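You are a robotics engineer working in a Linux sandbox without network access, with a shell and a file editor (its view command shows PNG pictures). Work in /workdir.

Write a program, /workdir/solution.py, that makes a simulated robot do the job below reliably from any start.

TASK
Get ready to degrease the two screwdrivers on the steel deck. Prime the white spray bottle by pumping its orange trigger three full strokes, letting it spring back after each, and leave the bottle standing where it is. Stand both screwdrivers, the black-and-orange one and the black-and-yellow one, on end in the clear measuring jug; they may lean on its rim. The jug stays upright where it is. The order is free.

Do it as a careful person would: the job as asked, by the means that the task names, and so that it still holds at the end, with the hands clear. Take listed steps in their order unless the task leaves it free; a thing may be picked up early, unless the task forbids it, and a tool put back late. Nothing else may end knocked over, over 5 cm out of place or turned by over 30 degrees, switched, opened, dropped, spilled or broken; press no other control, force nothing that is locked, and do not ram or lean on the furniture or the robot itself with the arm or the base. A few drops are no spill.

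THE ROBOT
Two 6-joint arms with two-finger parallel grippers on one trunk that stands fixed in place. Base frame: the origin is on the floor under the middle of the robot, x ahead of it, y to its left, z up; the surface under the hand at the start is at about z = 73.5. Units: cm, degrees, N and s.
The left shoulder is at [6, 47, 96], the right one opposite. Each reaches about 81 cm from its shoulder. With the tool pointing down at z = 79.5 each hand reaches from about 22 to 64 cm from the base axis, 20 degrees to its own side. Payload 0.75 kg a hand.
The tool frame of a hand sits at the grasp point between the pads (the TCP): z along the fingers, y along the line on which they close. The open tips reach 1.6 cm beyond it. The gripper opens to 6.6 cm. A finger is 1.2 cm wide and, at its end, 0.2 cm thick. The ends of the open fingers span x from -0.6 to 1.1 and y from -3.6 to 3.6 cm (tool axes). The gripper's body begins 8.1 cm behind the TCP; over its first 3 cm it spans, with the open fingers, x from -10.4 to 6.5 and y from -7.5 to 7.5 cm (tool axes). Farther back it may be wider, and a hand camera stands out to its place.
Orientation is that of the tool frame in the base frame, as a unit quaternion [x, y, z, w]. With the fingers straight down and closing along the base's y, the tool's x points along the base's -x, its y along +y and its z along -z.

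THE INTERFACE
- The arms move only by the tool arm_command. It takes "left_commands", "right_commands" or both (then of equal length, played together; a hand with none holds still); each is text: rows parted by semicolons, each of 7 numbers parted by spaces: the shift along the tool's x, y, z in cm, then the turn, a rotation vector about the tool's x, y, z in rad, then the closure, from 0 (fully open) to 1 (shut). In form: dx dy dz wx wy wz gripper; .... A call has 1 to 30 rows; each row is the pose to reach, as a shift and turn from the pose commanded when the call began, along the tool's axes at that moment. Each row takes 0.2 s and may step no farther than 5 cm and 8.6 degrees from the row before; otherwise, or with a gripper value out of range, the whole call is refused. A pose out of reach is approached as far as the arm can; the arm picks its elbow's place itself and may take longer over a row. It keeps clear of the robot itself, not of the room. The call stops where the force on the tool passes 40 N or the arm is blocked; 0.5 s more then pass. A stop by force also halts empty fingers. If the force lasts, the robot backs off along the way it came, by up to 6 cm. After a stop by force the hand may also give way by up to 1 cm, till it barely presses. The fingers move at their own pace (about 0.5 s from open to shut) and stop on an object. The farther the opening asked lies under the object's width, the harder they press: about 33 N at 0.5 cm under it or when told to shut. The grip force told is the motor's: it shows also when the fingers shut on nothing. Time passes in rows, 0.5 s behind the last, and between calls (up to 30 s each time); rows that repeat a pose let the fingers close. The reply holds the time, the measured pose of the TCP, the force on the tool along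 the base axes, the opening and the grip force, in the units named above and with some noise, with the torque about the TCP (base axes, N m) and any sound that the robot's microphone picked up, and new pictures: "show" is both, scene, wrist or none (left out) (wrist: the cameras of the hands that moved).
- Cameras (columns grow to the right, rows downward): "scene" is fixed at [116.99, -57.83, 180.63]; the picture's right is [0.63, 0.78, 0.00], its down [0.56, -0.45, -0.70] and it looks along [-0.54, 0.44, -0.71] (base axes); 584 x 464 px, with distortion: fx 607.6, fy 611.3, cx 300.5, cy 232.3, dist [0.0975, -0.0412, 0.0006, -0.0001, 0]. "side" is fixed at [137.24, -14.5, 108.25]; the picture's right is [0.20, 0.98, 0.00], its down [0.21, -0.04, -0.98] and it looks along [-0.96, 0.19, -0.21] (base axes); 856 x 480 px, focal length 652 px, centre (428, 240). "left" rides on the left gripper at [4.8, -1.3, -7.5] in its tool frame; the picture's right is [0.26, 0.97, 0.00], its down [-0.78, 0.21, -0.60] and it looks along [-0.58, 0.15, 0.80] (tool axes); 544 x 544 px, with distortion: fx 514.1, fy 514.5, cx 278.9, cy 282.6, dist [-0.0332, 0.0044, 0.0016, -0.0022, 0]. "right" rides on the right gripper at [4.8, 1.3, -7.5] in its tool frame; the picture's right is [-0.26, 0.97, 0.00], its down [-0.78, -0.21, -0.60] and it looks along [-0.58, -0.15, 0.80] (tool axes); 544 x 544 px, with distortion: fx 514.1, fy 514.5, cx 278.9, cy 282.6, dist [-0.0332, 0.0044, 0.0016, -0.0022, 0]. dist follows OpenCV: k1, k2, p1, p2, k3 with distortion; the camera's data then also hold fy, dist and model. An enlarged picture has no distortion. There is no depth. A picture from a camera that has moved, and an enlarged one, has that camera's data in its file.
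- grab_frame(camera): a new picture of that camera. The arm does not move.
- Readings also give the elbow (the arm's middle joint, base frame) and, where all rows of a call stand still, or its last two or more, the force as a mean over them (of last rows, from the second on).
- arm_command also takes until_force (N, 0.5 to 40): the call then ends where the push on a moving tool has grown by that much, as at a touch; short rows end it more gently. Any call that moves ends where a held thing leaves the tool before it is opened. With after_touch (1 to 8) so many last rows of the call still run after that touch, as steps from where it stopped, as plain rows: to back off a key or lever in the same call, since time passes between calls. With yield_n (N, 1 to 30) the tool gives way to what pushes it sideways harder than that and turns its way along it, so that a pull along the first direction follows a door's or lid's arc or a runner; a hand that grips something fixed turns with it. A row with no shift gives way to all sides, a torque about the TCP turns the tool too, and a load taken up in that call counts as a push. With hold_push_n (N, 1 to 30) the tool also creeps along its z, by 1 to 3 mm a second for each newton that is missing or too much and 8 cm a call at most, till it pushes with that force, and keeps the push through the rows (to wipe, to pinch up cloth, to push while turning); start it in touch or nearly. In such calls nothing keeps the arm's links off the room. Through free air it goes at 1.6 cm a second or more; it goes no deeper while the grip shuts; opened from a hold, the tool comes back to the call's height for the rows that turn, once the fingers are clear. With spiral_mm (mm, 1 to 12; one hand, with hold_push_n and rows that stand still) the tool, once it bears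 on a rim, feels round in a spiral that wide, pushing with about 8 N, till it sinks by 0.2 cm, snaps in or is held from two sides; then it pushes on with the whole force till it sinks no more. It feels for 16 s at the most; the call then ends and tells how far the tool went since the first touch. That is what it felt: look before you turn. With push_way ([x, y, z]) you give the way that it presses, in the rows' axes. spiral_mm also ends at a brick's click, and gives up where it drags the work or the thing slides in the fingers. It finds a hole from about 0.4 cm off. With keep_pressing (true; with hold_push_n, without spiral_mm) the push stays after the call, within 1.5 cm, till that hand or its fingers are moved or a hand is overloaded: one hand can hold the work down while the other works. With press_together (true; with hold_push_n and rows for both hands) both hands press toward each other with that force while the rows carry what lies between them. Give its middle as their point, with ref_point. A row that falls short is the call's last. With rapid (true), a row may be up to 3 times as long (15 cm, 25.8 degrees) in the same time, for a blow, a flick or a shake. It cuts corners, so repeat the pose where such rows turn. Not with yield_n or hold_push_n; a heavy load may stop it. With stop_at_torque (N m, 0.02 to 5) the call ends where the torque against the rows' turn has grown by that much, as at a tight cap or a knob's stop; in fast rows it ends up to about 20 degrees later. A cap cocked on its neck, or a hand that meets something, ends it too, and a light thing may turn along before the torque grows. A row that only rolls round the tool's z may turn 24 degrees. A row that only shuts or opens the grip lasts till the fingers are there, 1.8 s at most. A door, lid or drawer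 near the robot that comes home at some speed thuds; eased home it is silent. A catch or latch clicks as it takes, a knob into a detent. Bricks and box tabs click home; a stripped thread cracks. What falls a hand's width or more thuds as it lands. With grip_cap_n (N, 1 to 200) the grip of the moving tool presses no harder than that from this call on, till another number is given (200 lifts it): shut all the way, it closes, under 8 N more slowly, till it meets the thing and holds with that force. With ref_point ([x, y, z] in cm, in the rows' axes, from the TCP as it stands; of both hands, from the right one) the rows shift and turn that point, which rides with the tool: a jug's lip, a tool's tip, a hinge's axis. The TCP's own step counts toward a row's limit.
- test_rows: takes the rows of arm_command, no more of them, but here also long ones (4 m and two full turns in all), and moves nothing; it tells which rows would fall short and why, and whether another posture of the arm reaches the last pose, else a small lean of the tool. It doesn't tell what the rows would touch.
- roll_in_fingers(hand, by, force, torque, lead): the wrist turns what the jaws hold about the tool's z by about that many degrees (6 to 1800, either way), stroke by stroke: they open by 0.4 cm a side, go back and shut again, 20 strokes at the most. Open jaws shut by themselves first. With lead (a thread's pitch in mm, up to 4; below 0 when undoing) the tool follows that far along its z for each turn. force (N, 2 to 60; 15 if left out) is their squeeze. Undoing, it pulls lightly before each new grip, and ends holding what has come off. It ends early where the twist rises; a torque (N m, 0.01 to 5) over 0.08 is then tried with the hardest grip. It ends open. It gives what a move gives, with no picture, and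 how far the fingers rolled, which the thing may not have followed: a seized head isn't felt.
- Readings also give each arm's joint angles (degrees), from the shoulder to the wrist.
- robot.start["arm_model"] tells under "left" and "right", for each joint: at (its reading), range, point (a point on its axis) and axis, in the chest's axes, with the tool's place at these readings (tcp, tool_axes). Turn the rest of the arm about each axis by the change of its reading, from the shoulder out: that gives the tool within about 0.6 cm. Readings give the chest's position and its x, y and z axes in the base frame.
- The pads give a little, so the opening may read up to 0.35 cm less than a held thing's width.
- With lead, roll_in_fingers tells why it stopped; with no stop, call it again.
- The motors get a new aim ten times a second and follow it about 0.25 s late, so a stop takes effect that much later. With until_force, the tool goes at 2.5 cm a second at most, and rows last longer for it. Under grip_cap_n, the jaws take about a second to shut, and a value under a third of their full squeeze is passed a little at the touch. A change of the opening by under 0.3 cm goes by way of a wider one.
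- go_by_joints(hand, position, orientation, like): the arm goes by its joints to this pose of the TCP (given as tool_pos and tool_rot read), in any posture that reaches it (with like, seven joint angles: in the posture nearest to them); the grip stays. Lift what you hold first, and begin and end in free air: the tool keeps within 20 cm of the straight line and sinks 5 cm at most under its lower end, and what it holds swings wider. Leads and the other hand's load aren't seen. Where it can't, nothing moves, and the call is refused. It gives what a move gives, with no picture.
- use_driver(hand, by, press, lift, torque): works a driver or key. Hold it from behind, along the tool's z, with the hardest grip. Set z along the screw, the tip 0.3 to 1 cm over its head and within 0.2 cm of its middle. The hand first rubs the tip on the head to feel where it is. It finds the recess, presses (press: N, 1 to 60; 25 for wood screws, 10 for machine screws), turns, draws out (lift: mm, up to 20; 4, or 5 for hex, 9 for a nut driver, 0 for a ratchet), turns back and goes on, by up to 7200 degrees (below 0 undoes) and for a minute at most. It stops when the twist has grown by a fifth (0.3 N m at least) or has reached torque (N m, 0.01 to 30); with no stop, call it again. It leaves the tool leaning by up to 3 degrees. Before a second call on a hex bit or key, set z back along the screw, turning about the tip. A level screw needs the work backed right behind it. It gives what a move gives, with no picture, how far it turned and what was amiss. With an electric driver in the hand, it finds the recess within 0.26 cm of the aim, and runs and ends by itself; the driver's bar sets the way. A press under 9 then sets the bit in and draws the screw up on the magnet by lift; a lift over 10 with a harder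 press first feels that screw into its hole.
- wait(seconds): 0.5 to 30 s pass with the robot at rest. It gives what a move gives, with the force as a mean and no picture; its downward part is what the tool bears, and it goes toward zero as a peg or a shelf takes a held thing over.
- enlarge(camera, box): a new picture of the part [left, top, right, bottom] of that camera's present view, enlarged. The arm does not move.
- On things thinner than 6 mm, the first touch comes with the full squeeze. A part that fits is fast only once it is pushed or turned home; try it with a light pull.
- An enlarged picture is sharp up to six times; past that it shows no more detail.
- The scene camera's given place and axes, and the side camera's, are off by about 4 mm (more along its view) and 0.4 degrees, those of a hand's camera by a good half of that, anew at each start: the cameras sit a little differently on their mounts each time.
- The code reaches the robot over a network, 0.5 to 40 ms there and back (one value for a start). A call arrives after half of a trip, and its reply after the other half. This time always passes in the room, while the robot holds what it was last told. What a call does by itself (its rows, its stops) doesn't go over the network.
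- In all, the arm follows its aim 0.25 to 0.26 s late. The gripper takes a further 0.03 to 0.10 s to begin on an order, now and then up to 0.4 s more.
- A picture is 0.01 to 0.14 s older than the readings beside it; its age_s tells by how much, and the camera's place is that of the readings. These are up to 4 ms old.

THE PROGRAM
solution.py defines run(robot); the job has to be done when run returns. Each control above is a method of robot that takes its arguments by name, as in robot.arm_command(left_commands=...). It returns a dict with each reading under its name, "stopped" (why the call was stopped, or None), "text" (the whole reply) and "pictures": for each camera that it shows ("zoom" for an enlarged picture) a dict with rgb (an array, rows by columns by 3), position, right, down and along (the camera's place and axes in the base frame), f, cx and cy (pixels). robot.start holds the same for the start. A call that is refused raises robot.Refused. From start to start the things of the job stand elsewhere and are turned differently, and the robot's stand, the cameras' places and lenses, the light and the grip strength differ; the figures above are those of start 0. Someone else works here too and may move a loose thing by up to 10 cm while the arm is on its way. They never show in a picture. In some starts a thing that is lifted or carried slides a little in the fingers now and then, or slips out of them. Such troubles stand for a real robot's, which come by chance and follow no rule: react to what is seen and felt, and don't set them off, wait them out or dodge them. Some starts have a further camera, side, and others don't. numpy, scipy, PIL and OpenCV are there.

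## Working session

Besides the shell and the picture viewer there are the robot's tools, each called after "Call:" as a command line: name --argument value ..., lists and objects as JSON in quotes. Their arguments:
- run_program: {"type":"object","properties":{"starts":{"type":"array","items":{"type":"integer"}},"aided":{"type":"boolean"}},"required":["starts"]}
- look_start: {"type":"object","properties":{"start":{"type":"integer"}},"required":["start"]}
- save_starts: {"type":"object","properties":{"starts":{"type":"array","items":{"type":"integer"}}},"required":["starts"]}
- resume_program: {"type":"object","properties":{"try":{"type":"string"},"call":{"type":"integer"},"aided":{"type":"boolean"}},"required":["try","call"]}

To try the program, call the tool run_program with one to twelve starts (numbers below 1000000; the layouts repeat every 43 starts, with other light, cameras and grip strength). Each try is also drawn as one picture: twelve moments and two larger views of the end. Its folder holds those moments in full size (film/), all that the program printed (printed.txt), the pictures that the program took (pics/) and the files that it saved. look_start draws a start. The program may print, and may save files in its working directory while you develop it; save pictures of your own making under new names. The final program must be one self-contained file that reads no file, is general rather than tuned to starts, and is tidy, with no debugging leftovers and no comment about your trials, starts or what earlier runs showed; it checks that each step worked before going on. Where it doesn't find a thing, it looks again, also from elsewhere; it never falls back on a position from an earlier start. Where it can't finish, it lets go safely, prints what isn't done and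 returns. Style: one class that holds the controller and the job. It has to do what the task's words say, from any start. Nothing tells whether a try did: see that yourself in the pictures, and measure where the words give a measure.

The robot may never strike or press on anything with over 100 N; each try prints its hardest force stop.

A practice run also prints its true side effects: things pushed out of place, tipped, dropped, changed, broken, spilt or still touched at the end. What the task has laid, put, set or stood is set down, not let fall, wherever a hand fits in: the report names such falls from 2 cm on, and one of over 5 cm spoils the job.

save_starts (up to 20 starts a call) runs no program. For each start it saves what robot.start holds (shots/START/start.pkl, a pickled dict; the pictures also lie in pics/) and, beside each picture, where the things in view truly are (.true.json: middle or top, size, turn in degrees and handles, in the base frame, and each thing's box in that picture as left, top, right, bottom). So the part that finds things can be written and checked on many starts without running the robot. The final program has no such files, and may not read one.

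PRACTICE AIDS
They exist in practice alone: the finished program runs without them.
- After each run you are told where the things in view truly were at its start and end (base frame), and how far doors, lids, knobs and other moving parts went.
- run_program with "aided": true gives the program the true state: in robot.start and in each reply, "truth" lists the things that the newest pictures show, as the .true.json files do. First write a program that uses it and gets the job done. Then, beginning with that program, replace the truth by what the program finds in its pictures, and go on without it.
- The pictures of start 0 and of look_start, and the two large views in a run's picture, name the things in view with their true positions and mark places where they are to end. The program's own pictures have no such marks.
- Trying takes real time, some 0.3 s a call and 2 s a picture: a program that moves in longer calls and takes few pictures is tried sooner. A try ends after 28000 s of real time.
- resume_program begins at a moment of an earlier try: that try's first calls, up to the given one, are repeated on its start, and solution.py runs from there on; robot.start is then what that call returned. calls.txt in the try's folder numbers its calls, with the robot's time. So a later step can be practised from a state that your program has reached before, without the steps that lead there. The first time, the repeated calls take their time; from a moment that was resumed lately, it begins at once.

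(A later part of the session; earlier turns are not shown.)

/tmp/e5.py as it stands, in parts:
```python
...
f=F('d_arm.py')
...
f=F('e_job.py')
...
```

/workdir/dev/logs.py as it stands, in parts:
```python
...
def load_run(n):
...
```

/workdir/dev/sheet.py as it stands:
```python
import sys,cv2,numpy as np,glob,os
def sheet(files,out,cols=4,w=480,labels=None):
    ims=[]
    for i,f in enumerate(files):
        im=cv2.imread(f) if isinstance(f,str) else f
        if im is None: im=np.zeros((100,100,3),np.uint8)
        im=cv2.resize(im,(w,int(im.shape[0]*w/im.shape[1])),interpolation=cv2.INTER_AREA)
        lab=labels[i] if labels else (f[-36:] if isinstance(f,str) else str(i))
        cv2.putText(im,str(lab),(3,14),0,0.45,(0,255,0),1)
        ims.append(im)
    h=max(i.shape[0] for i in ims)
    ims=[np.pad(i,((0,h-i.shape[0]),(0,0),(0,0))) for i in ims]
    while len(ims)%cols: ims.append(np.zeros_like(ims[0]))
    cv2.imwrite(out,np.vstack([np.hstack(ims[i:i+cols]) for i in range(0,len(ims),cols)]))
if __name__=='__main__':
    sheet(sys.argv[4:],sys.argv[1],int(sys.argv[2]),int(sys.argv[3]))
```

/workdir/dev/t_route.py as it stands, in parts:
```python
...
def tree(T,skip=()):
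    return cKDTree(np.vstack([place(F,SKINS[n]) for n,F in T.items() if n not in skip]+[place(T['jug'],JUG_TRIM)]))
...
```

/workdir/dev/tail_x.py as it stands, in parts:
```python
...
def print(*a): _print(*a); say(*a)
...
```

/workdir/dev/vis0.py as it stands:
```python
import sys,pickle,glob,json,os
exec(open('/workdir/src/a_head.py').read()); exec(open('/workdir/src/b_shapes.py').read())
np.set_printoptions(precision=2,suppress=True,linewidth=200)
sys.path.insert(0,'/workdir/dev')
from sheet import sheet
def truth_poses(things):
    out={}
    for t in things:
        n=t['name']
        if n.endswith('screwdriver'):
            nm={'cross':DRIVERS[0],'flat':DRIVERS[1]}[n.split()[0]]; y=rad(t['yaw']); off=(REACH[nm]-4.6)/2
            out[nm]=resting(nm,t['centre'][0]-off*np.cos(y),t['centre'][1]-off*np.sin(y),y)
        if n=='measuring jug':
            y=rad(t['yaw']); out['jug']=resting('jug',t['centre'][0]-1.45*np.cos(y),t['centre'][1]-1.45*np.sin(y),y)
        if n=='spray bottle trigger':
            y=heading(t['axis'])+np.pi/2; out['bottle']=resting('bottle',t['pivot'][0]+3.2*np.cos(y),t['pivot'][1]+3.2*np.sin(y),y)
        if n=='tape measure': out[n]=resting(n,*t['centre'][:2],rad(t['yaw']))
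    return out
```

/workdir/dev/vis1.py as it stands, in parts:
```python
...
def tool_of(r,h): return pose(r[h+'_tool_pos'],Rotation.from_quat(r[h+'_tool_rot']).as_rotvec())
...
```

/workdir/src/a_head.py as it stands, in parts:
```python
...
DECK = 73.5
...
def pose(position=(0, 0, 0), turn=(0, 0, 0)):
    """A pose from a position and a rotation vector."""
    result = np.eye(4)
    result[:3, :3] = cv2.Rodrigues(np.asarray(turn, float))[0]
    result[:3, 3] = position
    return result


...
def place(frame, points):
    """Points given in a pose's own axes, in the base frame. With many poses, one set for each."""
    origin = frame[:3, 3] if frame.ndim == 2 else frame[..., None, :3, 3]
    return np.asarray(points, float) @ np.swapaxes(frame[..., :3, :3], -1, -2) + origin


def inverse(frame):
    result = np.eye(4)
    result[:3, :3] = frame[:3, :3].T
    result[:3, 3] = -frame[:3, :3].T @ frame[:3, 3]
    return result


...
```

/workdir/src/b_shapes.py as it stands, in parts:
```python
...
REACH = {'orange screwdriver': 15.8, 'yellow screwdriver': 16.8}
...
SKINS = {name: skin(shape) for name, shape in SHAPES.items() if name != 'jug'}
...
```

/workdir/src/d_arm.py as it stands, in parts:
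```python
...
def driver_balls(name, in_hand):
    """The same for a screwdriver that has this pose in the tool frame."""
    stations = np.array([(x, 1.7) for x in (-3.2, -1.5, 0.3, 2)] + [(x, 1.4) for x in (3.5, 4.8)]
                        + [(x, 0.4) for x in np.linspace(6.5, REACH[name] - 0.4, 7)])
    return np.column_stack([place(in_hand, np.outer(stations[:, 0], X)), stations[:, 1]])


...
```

```bash
cd /workdir && SKIP='sight |match ' dev/tr.sh 017_start66 84 118 220; cat dev/tr.sh; cat dev/show.py
```

```text
#84 grab_frame scene
#90 grab_frame right
#91 t108 r 9 [ 41.85 -31.47  79.37] miss [0.09 0.02 0.26] o 6.59 0.1 F [-12.8, -3.4, 4.6]
#92 grab_frame right
    track orange screwdriver score 0.77 shown 1.00 [ 44.22 -30.58  74.11] yaw 8 [-0.4   0.49  0.62] [-0.24 -0.52 -0.09]
#94 t112 r 9 [ 42.56 -30.86  75.11] miss [ 0.14 -0.03  0.42] o 5.41 0.4 F [-12.8, -4.2, 13.9]
#95 t113 r 3 [ 42.59 -30.86  75.09] miss [ 0.17 -0.03  0.4 ] o 5.42 0.8 F [-18.6, -7.2, 21.3]
#96 t115 r 3 [ 42.6  -30.87  75.08] miss [ 0.18 -0.04  0.39] o 5.42 1.3 F [-1.2, -1.1, 25.2]
#97 t116 r 3 [ 42.59 -30.85  75.08] miss [ 0.17 -0.02  0.39] o 5.45 1.0 F [-3.7, -3.5, 26.7]
#98 STOP stopped in row 1 (right hand): the force on the tool passed its limit at 40 N (the readings are from after the
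#99 t120 r 13 [ 42.42 -30.92  83.06] miss [-0.19 -0.07 -0.04] o 2.62 32.6 F [2.4, 0.8, -10.1]
#100 grab_frame right
      truth cross screwdriver [49.0, -30.0, 82.6] 8.0 101 [79.9, 85.3] [[43.4, -30.7, 83.0]]
    load [-1.15 -0.11  0.29] change [-0.44 -0.11  0.75] [-0.38  3.4   0.78]
#100 slid [-0.4 -0.1  0.8] [-0.  3.  1.]
#101 grab_frame scene
      truth cross screwdriver [49.0, -30.0, 82.6] 8.0 101 [79.9, 85.3] [[43.4, -30.7, 83.1]]
      truth cross screwdriver [49.0, -30.0, 82.6] 8.0 101 [80.0, 85.3] [[43.4, -30.7, 83.1]]
      truth cross screwdriver [49.0, -30.0, 82.7] 8.0 101 [80.0, 85.3] [[43.4, -30.7, 83.1]]
#105 t130 r 29 [ 61.76 -11.84 106.55] miss [ 0.69 -0.35 -1.38] o 2.44 32.8 F [3.7, 1.3, 5.2]
#106 grab_frame right
      truth cross screwdriver [64.4, -5.8, 102.0] 67.0 67 [95.5, 108.5] [[62.5, -10.5, 104.5]]
      truth jug 168.0
      truth measuring jug [60.8, -6.4, 80.7] 168.0 0 [73.5, 88.0] [[52.9, -4.7, 81.5]]
    load [-1.15 -0.11  0.29] change [0. 0. 0.] [0. 0. 0.]
#107 grab_frame scene
      truth cross screwdriver [64.4, -5.8, 101.9] 67.0 67 [95.4, 108.5] [[62.5, -10.5, 104.5]]
      truth cross screwdriver [64.4, -5.8, 101.9] 67.0 66 [95.4, 108.5] [[62.5, -10.5, 104.4]]
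      truth cross screwdriver [64.4, -5.8, 101.9] 67.0 66 [95.4, 108.4] [[62.5, -10.5, 104.4]]
      truth cross screwdriver [64.4, -5.8, 101.9] 67.0 66 [95.3, 108.4] [[62.5, -10.5, 104.4]]
#113 t145 r 50 [ 59.84  -9.04 109.74] miss [-0.44 -0.04  1.85] o 2.33 33.4 F [-8.5, -6.9, -1.4]
#114 grab_frame right
      truth cross screwdriver [67.5, -6.7, 107.5] 18.0 68 [104.4, 110.5] [[62.2, -8.6, 107.9]]
      truth measuring jug [52.8, -15.0, 80.7] 150.0 0 [73.5, 88.0] [[45.9, -11.1, 81.5]]
    load [-1.15 -0.11  0.29] change [0. 0. 0.] [0. 0. 0.]
#115 grab_frame scene
      truth cross screwdriver [67.5, -6.7, 107.5] 18.0 68 [104.4, 110.5] [[62.2, -8.5, 108.0]]
      truth jug 150.0
      truth cross screwdriver [67.5, -6.7, 107.5] 18.0 68 [104.5, 110.5] [[62.2, -8.5, 108.0]]
      truth cross screwdriver [67.5, -6.7, 107.5] 18.0 68 [104.5, 110.6] [[62.2, -8.5, 108.0]]
#!/bin/bash
# tr.sh rundir from to
awk -v a=$2 -v b=$3 '/^#[0-9]+/{n=substr($1,2)+0} n>=a&&n<=b' /workdir/runs/$1/trace.txt | grep -v -E "^#[0-9]+ enlarge|battery|${SKIP:-zzz}" | cut -c1-${4:-190}
exec(open('/workdir/dev/logs.py').read())
ims=[];lab=[];cache={}
for a in sys.argv[3:]:
    r,ns=a.split(':')
    C,G=load_run(r)
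    for n in map(int,ns.split(',')):
        while not C[n]['pictures']: n+=1
        v=view_of(C,G,n); F=[f for f in C[n]['fits'] if f[0]!='error' and f[2] and f[2]['score']>0.25]
        ims.append(overlay(v,[(f[1],f[2]['pose']) for f in F])); lab.append(r[3:]+' #%d '%n+' '.join('%s %.2f'%(f[1][:3],f[2]['score']) for f in F))
sheet(ims,'/workdir/v/s1.png',int(sys.argv[1]),int(sys.argv[2]),lab)
```

```bash
cd /workdir && ls runs/017_start66 runs/017_start66/film | head -60; cat runs/017_start66/printed.txt | head -40
```

```text
runs/017_start66:
calls.txt
film
film.png
log.pkl
pics
printed.txt
solution.py
trace.txt

runs/017_start66/film:
00_0s.png
01_57s.png
02_93s.png
03_173s.png
04_300s.png
05_391s.png
06_456s.png
07_590s.png
08_723s.png
09_854s.png
10_898s.png
11_1031s.png
#64 pick orange right m 33.9 way -1 tilt 0 roll 0 g -1.8 o 6.6
Trouble: the orange screwdriver was lost from sight.
  (at #74 in stand)
#82 pick orange right m 33.4 way -1 tilt 0 roll 0 g -1.8 o 5.4
#98 STOP stopped in row 1 (right hand): the force on the tool passed its limit at 40 N (the readings are from after the
#100 slid [-0.4 -0.1  0.8] [-0.  3.  1.]
Trouble: the jug is not where it was.
  (at #121 in stand)
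#133 searched ['jug'] missing {'orange screwdriver'}
Trouble: the jug is not to be seen under the screwdriver.
  (at #144 in stand)
#156 searched ['jug'] missing {'orange screwdriver'}
Trouble: the orange screwdriver is not in the fingers.
  (at #157 in stand)
#187 searched ['orange', 'jug'] missing {'orange screwdriver'}
Trouble: the orange screwdriver was not found.
  (at #187 in stand)
#214 searched ['orange', 'jug'] missing {'orange screwdriver'}
Trouble: the orange screwdriver was not found.
  (at #214 in stand)
#222 pick yellow right m 35.1 way -1 tilt 0 roll 0 g -1.8 o 6.6
#298 searched ['bottle', 'jug', 'orange', 'yellow'] missing {'orange screwdriver'}
Trouble: the orange screwdriver was not found.
  (at #298 in check_all)
#324 searched ['orange', 'jug'] missing {'orange screwdriver'}
Trouble: the orange screwdriver was not found.
  (at #324 in stand)
#350 searched ['orange', 'jug'] missing {'orange screwdriver'}
Trouble: the orange screwdriver was not found.
  (at #350 in stand)
#376 searched ['orange', 'jug'] missing {'orange screwdriver'}
Trouble: the orange screwdriver was not found.
  (at #376 in stand)
#402 searched ['orange', 'jug'] missing {'orange screwdriver'}
Trouble: the orange screwdriver was not found.
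  (at #402 in stand)
#428 searched ['orange', 'jug'] missing {'orange screwdriver'}
Trouble: the orange screwdriver was not found.
  (at #428 in stand)
#454 searched ['orange', 'jug'] missing {'orange screwdriver'}
```

```bash
cd /workdir && python dev/show.py 3 500 017_start66:92,100,101,106,107,114,115,116,117 && SKIP='sight |match ' dev/tr.sh 017_start66 60 84 220; grep -n "measuring jug" runs/017_start66/trace.txt | head
```

```text
#64 pick orange right m 33.9 way -1 tilt 0 roll 0 g -1.8 o 6.6
#65 t82 r 10 [ 31.8  -36.39  88.2 ] miss [ 0.01 -0.03  0.32] o 6.59 0.1 F [0.3, -0.7, 7.4]
#66 grab_frame scene
#72 grab_frame right
#73 t87 r 8 [ 36.09 -37.12  81.1 ] miss [0.29 0.   0.51] o 6.59 0.1 F [-12.0, -2.2, 3.2]
#74 grab_frame right
      truth cross screwdriver [49.1, -29.9, 74.7] 7.0 101 [72.1, 77.4] [[43.5, -30.5, 75.1]]
    track orange screwdriver score 0.00 shown 1.00 [ 38.34 -37.28  74.85] yaw -3 [0. 0. 0.] [0. 0. 0.]
Trouble: the orange screwdriver was lost from sight.
  (at #74 in stand)
STEP recover ['left']
STEP recover ['right']
#75 t90 r 13 [ 31.73 -36.37  88.2 ] miss [-0.07  0.02 -0.  ] o 6.59 0.0 F [13.9, 4.2, -5.4]
#76 t93 r 10 [ 27.   -46.93 105.86] miss [ 0.    0.07 -0.14] o 6.59 0.1 F [1.5, 1.8, -9.5]
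STEP stand ['orange screwdriver']
#77 grab_frame scene
#82 pick orange right m 33.4 way -1 tilt 0 roll 0 g -1.8 o 5.4
#83 t103 r 11 [ 37.25 -30.89  88.08] miss [0.02 0.07 0.2 ] o 6.59 0.0 F [-9.8, -5.5, 1.6]
#84 grab_frame scene
46:      truth measuring jug [57.6, -10.6, 80.7] 179.0 0 [73.5, 88.0] [[49.6, -10.4, 81.5]]
251:      truth measuring jug [60.8, -6.4, 80.7] 168.0 0 [73.5, 88.0] [[52.9, -4.7, 81.5]]
289:      truth measuring jug [52.8, -15.0, 80.7] 150.0 0 [73.5, 88.0] [[45.9, -11.1, 81.5]]
556:      truth measuring jug [53.0, -15.2, 80.7] 150.0 0 [73.5, 88.0] [[46.1, -11.2, 81.5]]
```

View /workdir/v/s1.png

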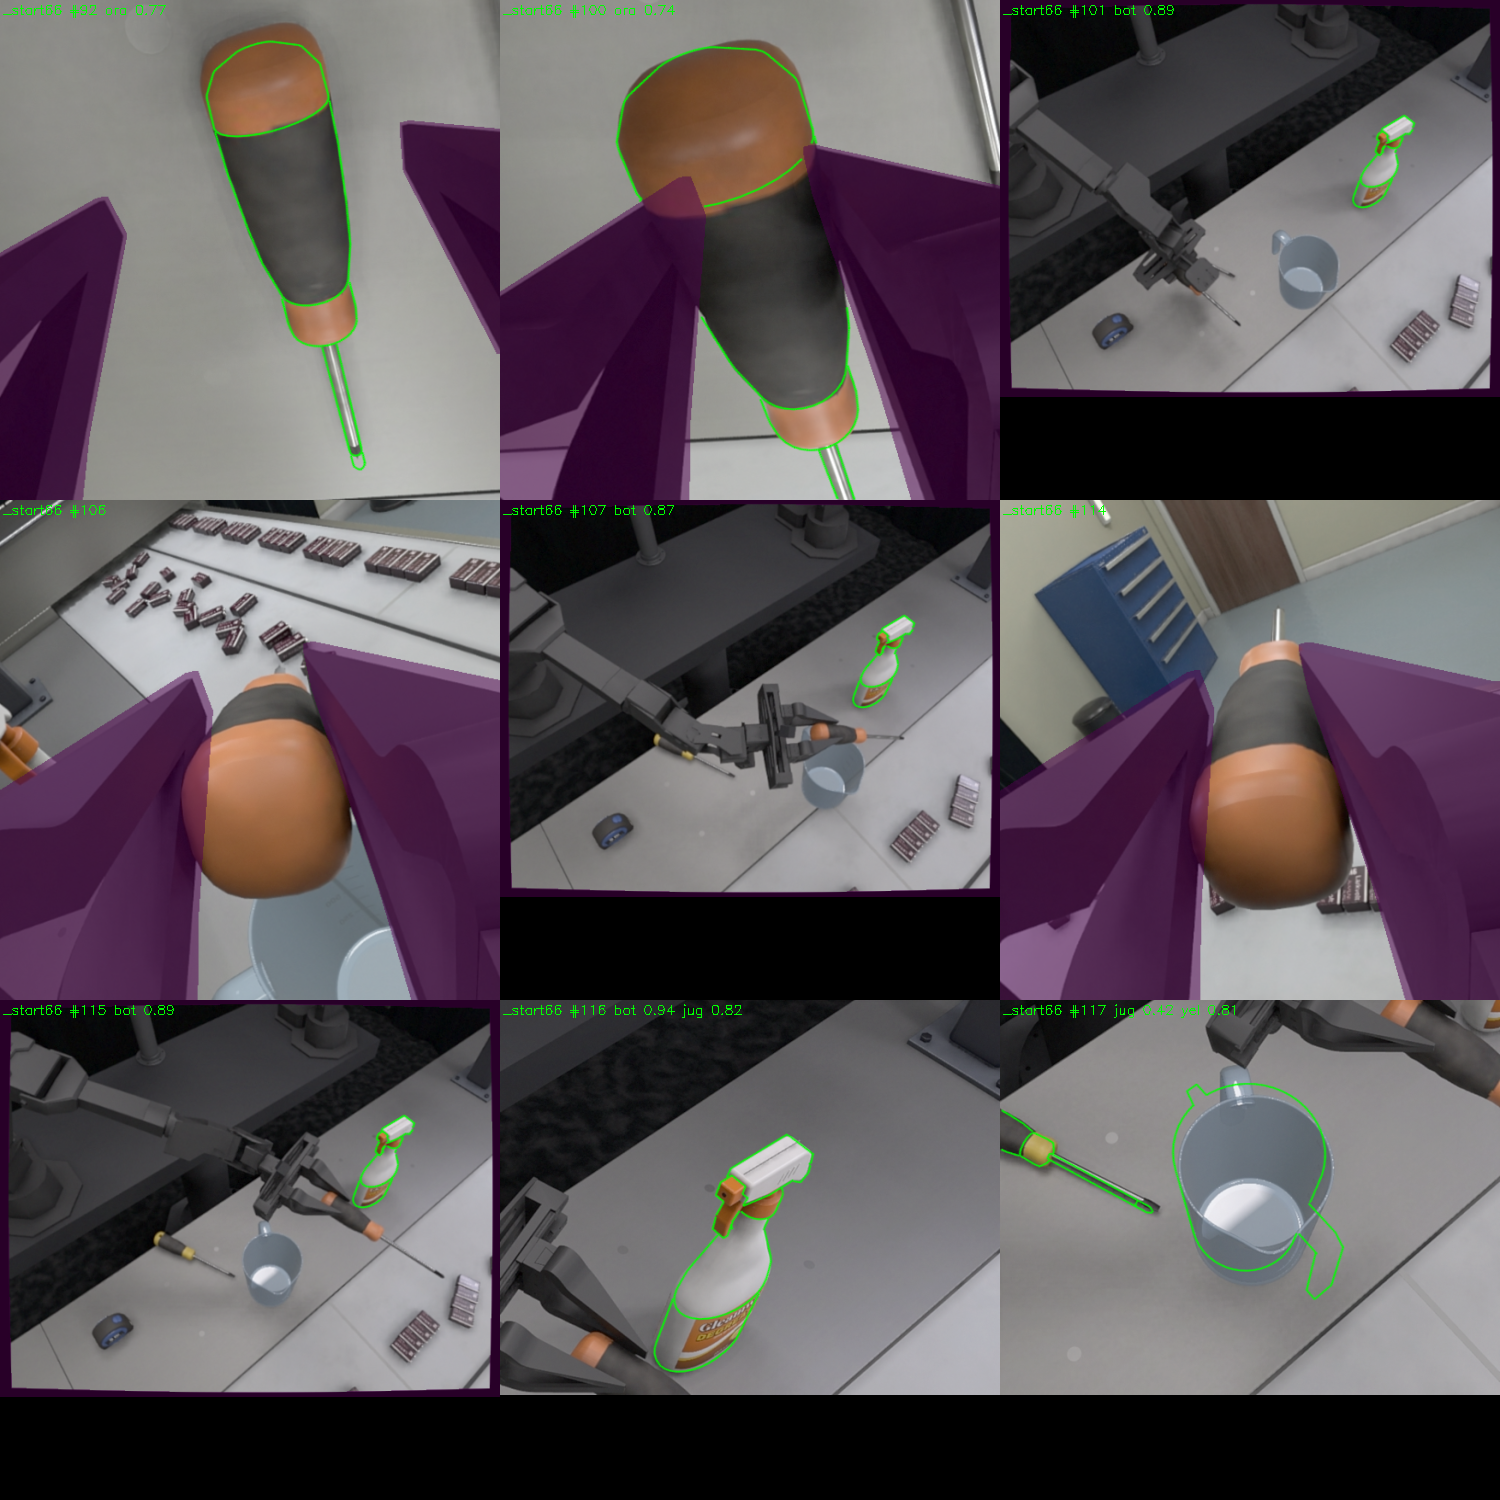

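```bash
cd /workdir && cat dev/logs.py; cat dev/t_carry.py; python - <<'E'
import pickle,glob,json
L=pickle.load(open('runs/017_start66/log.pkl','rb'))
for e in L:
    if e[0]=='call' and e[4] in (0,92):
        for t in e[3].get('truth',[]):
            if 'screw' in t['name']: print(e[4],t)
    if e[0]=='call' and e[4] in (98,99,105,112,113): print(e[4],e[3]['text'][:900],'\n')
E
```

```text
import sys,pickle,glob,json,os
for f in sorted(glob.glob('/workdir/src/*.py')): exec(open(f).read())
np.set_printoptions(precision=2,suppress=True,linewidth=200)
sys.path.insert(0,'/workdir/dev')
from sheet import sheet
exec(open('/workdir/dev/vis0.py').read().split('from sheet import sheet')[1])
exec(open('/workdir/dev/vis1.py').read().split('\n',1)[1])
def load_run(n):
    d='/workdir/runs/'+n; L=pickle.load(open(d+'/log.pkl','rb')); calls={}; state={}
    for e in L:
        if e[0]=='call':
            r=e[3]
            for p in r['pictures'].values(): p['rgb']=cv2.imdecode(np.frombuffer(p['png'],np.uint8),1)[...,::-1]
            state={**state,**r}; calls[e[4]]=dict(state,control=e[1],args=e[2],pictures=r['pictures'],fits=[],own=r)
            last=e[4]
        else: calls[last]['fits'].append(e)
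    greys={c:deck_colour(camera_of(p)) for c,p in calls[0]['pictures'].items()}
    return calls,greys
def view_of(calls,greys,n,mount=None):
    c=calls[n]; cam=c['args']['camera']
    if cam in HANDS and c['control']=='grab_frame':
        F=[f[3] for f in c['fits'] if f[3] is not None]
        if F and mount is None: mount=-tool_of(c,cam)[:3,:3].T@(F[0][:3,3]-np.array(c['pictures'][cam]['position']))
        return hand_view(c,cam,greys[cam],mount)
    return classify(camera_of(list(c['pictures'].values())[0]),greys[cam])
exec(open('/workdir/dev/logs.py').read())
rows=[]
for d in sorted(glob.glob('/workdir/runs/%s*'%sys.argv[1])):
    r=d.split('/')[-1]; L=pickle.load(open(d+'/log.pkl','rb')); st={}; pts=[]
    for e in L:
        if e[0]!='call': continue
        if e[1]=='arm_command':
            for h in HANDS:
                if h+'_commands' in e[2] and 2<st[h+'_opening']<3.9:
                    T=tool_of(st,h); R=np.array([[float(x) for x in row.split()] for row in e[2][h+'_commands'].split(';')])
                    pts+=[(*place(T,x[:3]),e[4]) for x in R]
        st.update(e[3])
    P=np.array(pts); print(r,'x %.0f..%.0f y %.0f..%.0f z max %.0f'%(P[:,0].min(),P[:,0].max(),P[:,1].min(),P[:,1].max(),P[:,2].max()),'at',int(P[P[:,0].argmin(),3]))
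0 {'name': 'cross screwdriver', 'centre': [43.8, -36.7, 75.0], 'size': [20.4, 3.4, 3.1], 'yaw': 0.0, 'tilt': 0, 'foot_top_z': [73.5, 76.6], 'handles': [[38.2, -36.7, 75.0]]}
0 {'name': 'flat screwdriver', 'centre': [37.8, -25.3, 75.0], 'size': [21.4, 3.4, 3.1], 'yaw': 25.0, 'tilt': 0, 'foot_top_z': [73.5, 76.6], 'handles': [[32.3, -27.8, 75.0]]}
92 {'name': 'cross screwdriver', 'centre': [49.1, -29.9, 74.7], 'size': [20.4, 3.4, 3.1], 'yaw': 7.0, 'tilt': 101, 'foot_top_z': [72.1, 77.4], 'handles': [[43.5, -30.5, 75.1]]}
92 {'name': 'flat screwdriver', 'centre': [37.8, -25.3, 75.0], 'size': [21.4, 3.4, 3.1], 'yaw': 25.0, 'tilt': 0, 'foot_top_z': [73.5, 76.6], 'handles': [[32.3, -27.8, 75.0]]}
98 time_s: 116.9
left_tool_pos: [27.17, 47.16, 105.92]
left_tool_rot: [-0.002, 1.0, -0.01, -0.003]
left_wrist_force: [1.0, 2.0, -0.4]
left_mean force: [2.36, 0.04, -0.32]
left_ft_torque: [-0.06, 0.0, 0.0]
left_opening: 6.6
left_gripper_force: 0.0
left_joint angles: [-1.6, -27.7, 0.0, 116.6, 1.2, 91.5, -1.4]
left_elbow: [-2.73, 46.83, 125.35]
right_tool_pos: [42.61, -30.85, 75.1]
right_tool_rot: [-0.07, 0.997, -0.001, 0.017]
right_wrist_force: [-0.3, 1.6, 1.8]
right_mean force: [-4.71, -4.7, 27.91]
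right_ft_torque: [0.05, -0.18, -0.06]
right_opening: 3.0
right_gripper_force: 0.0
right_joint angles: [24.2, 31.4, 0.0, 110.0, -1.3, 36.9, 17.2]
right_elbow: [24.76, -38.75, 118.48]
right joints allow a turn about the tool's z of: [150.0, -190.0]
chest position: [-0.01, -0.01, 96.01]
chest axes: [[1.0, 0.0, 0.0002], [0.0, 1.0, -0.0001], [-0.0002, 0.0001, 1.0]]
stops so far: 1, the hardest at 40 N
 

99 time_s: 120.2
left_tool_pos: [27.17, 47.15, 105.92]
left_tool_rot: [-0.002, 1.0, -0.01, -0.003]
left_wrist_force: [0.1, 0.6, 0.1]
left_ft_torque: [-0.07, 0.01, -0.07]
left_opening: 6.6
left_gripper_force: 0.0
left_joint angles: [-1.6, -27.7, 0.0, 116.6, 1.2, 91.5, -1.4]
left_elbow: [-2.73, 46.83, 125.35]
right_tool_pos: [42.42, -30.92, 83.06]
right_tool_rot: [-0.072, 0.997, -0.002, 0.015]
right_wrist_force: [2.4, 0.8, -10.1]
right_ft_torque: [0.06, -0.35, 0.03]
right_opening: 2.62
right_gripper_force: 32.6
right_joint angles: [24.2, 20.5, 0.0, 108.8, -0.9, 49.2, 16.4]
right_elbow: [20.49, -40.62, 122.02]
right joints allow a turn about the tool's z of: [160.0, -190.0]
chest position: [-0.0, -0.02, 96.01]
chest axes: [[1.0, 0.0, 0.0], [0.0, 1.0, 0.0], [0.0, 0.0, 1.0]]
stops so far: 1, the hardest at 40 N 

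105 time_s: 129.9
left_tool_pos: [27.14, 47.14, 105.94]
left_tool_rot: [-0.002, 1.0, -0.01, -0.003]
left_wrist_force: [0.2, 0.5, 0.8]
left_ft_torque: [-0.05, -0.01, -0.04]
left_opening: 6.6
left_gripper_force: 0.1
left_joint angles: [-1.5, -27.7, 0.0, 116.6, 1.2, 91.5, -1.4]
left_elbow: [-2.73, 46.83, 125.35]
right_tool_pos: [61.76, -11.84, 106.55]
right_tool_rot: [0.705, 0.309, 0.517, -0.375]
right_wrist_force: [3.7, 1.3, 5.2]
right_ft_torque: [-0.15, 0.01, 0.06]
right_opening: 2.44
right_gripper_force: 32.8
right_joint angles: [21.7, 30.9, 0.0, 75.4, 94.1, 37.3, 89.0]
right_elbow: [24.8, -39.02, 118.69]
right joints allow a turn about the tool's z of: [80.0, -260.0]
chest position: [-0.0, -0.02, 96.01]
chest axes: [[1.0, 0.0, 0.0], [0.0, 1.0, 0.0], [0.0, 0.0, 1.0]]
stops so far: 1, the hardest at 40 N 

112 time_s: 140.5
left_tool_pos: [27.14, 47.14, 105.94]
left_tool_rot: [-0.001, 1.0, -0.01, -0.003]
left_wrist_force: [-0.1, 0.9, -0.1]
left_ft_torque: [-0.01, -0.03, -0.04]
left_opening: 6.6
left_gripper_force: 0.1
left_joint angles: [-1.5, -27.8, 0.0, 116.6, 1.2, 91.5, -1.4]
left_elbow: [-2.73, 46.83, 125.35]
right_tool_pos: [60.3, -26.16, 94.38]
right_tool_rot: [-0.334, 0.869, -0.201, 0.306]
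right_wrist_force: [9.0, 3.6, 0.0]
right_ft_torque: [0.2, 0.02, 0.04]
right_opening: 2.33
right_gripper_force: 32.5
right_joint angles: [30.1, 28.0, 0.0, 82.9, -42.2, 43.0, 13.0]
right_elbow: [22.75, -37.22, 119.88]
right joints allow a turn about the tool's z of: [160.0, -180.0]
chest position: [-0.0, -0.02, 96.01]
chest axes: [[1.0, 0.0, 0.0], [0.0, 1.0, 0.0], [0.0, 0.0, 1.0]]
stops so far: 1, the hardest at 40 N 

113 time_s: 145.2
left_tool_pos: [27.14, 47.13, 105.94]
left_tool_rot: [-0.001, 1.0, -0.01, -0.003]
left_wrist_force: [1.1, -0.1, -0.3]
left_ft_torque: [-0.06, 0.0, -0.01]
left_opening: 6.6
left_gripper_force: 0.1
left_joint angles: [-1.5, -27.8, 0.0, 116.6, 1.2, 91.5, -1.4]
left_elbow: [-2.73, 46.83, 125.35]
right_tool_pos: [59.84, -9.04, 109.74]
right_tool_rot: [0.7, 0.016, 0.692, -0.176]
right_wrist_force: [-8.5, -6.9, -1.4]
right_ft_torque: [0.15, 0.14, -0.07]
right_opening: 2.33
right_gripper_force: 33.4
right_joint angles: [43.3, 28.1, 0.0, 82.1, -125.0, 34.5, -37.3]
right_elbow: [20.16, -33.4, 119.56]
right joints allow a turn about the tool's z of: [210.0, -130.0]
chest position: [-0.0, -0.02, 96.01]
chest axes: [[1.0, 0.0, 0.0], [0.0, 1.0, 0.0], [0.0, 0.0, 1.0]]
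stops so far: 1, the hardest at 40 N 
```

```bash
cd /workdir && cat > dev/t_path.py <<'E'
exec(open('/workdir/dev/logs.py').read())
C,G=load_run(sys.argv[1]); hand=sys.argv[2]; n=int(sys.argv[3])
prev=C[n-1]; T=tool_of(prev,hand)
R=np.array([[float(x) for x in row.split()] for row in C[n]['args'][hand+'_commands'].split(';')])
fit_=[f for k in range(n) for f in C[k]['fits'] if f[0]=='match' and f[2] and f[2]['score']>0.55][-1]
name=fit_[1]; ih=inverse(T)@fit_[2]['pose']
jug=pose([float(v) for v in sys.argv[4:6]]+[DECK]); tree=cKDTree(place(jug,SKINS['jug']))
for r in R:
    t=T@pose(r[:3],r[3:6]); b=driver_balls(name,ih); tip=place(t@ih,REACH[name]*X)
    print(t[:3,3],'z axis',t[:3,2],'tip',tip,'clear %.1f'%(tree.query(place(t,b[:,:3]))[0]-b[:,3]).min(),'deck %.1f'%(tip[2]-DECK))
E
python dev/t_path.py 017_start66 right 105 57.6 -10.6
```

```text
[ 42.48 -30.88  84.08] z axis [ 0.03 -0.   -1.  ] tip [ 59.23 -28.33  83.33] clear 11.8 deck 9.8
[ 42.64 -30.78  86.61] z axis [ 0.03 -0.   -1.  ] tip [ 59.39 -28.21  85.86] clear 11.5 deck 12.4
[ 42.61 -30.74  89.82] z axis [ 0.03 -0.   -1.  ] tip [ 59.36 -28.16  89.07] clear 11.4 deck 15.6
[ 42.4  -30.64  93.09] z axis [ 0.03  0.01 -1.  ] tip [ 59.22 -28.57  92.36] clear 12.5 deck 18.9
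[ 43.28 -29.07  91.17] z axis [ 0.01  0.06 -1.  ] tip [ 60.21 -28.52  90.16] clear 11.9 deck 16.7
[ 43.93 -27.61  91.41] z axis [ 0.02  0.13 -0.99] tip [ 60.83 -28.6   90.37] clear 11.7 deck 16.9
[ 44.69 -26.01  91.78] z axis [ 0.03  0.2  -0.98] tip [ 61.4 -28.7  90.5] clear 10.9 deck 17.0
[ 45.41 -24.63  92.19] z axis [ 0.04  0.27 -0.96] tip [ 61.78 -28.77  90.52] clear 10.0 deck 17.0
[ 46.17 -23.29  92.69] z axis [ 0.06  0.33 -0.94] tip [ 62.06 -28.81  90.46] clear 9.1 deck 17.0
[ 46.95 -22.    93.26] z axis [ 0.08  0.39 -0.92] tip [ 62.22 -28.79  90.32] clear 8.3 deck 16.8
[ 47.77 -20.76  93.9 ] z axis [ 0.09  0.44 -0.89] tip [ 62.29 -28.68  90.11] clear 7.5 deck 16.6
[ 48.72 -19.45  94.7 ] z axis [ 0.12  0.5  -0.86] tip [ 62.25 -28.45  89.81] clear 6.8 deck 16.3
[ 49.59 -18.36  95.47] z axis [ 0.14  0.55 -0.82] tip [ 62.13 -28.11  89.51] clear 6.4 deck 16.0
[ 50.49 -17.33  96.3 ] z axis [ 0.16  0.6  -0.78] tip [ 61.93 -27.65  89.19] clear 6.0 deck 15.7
[ 51.4  -16.39  97.18] z axis [ 0.18  0.64 -0.74] tip [ 61.66 -27.05  88.87] clear 5.8 deck 15.4
[ 52.32 -15.52  98.1 ] z axis [ 0.21  0.68 -0.7 ] tip [ 61.33 -26.3   88.58] clear 5.9 deck 15.1
[ 53.26 -14.74  99.06] z axis [ 0.24  0.72 -0.66] tip [ 60.97 -25.4   88.34] clear 6.0 deck 14.8
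[ 54.21 -14.04 100.04] z axis [ 0.26  0.75 -0.61] tip [ 60.57 -24.36  88.16] clear 5.6 deck 14.7
[ 55.17 -13.43 101.04] z axis [ 0.29  0.77 -0.56] tip [ 60.16 -23.17  88.07] clear 5.0 deck 14.6
[ 56.13 -12.91 102.06] z axis [ 0.32  0.8  -0.52] tip [ 59.74 -21.85  88.1 ] clear 4.2 deck 14.6
[ 57.1  -12.48 103.09] z axis [ 0.35  0.81 -0.47] tip [ 59.34 -20.42  88.27] clear 3.2 deck 14.8
[ 58.06 -12.13 104.13] z axis [ 0.37  0.83 -0.42] tip [ 58.95 -18.89  88.58] clear 2.1 deck 15.1
[ 59.02 -11.88 105.15] z axis [ 0.4   0.84 -0.37] tip [ 58.59 -17.27  89.07] clear 1.2 deck 15.6
[ 59.97 -11.7  106.17] z axis [ 0.43  0.84 -0.32] tip [ 58.28 -15.6   89.74] clear 1.9 deck 16.2
[ 60.92 -11.61 107.17] z axis [ 0.46  0.85 -0.27] tip [ 58.02 -13.9   90.6 ] clear 3.6 deck 17.1
[ 61.73 -11.59 108.02] z axis [ 0.48  0.84 -0.23] tip [ 57.85 -12.41  91.52] clear 5.3 deck 18.0
[ 62.12 -11.69 106.68] z axis [ 0.5   0.84 -0.21] tip [ 57.62 -11.72  90.32] clear 5.1 deck 16.8
[ 62.01 -11.78 104.64] z axis [ 0.5   0.84 -0.22] tip [ 57.49 -11.84  88.29] clear 4.4 deck 14.8
[ 61.96 -11.83 103.9 ] z axis [ 0.5   0.84 -0.22] tip [ 57.43 -11.91  87.55] clear 4.3 deck 14.0
[ 61.96 -11.83 103.9 ] z axis [ 0.5   0.84 -0.22] tip [ 57.43 -11.91  87.55] clear 4.3 deck 14.0
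```

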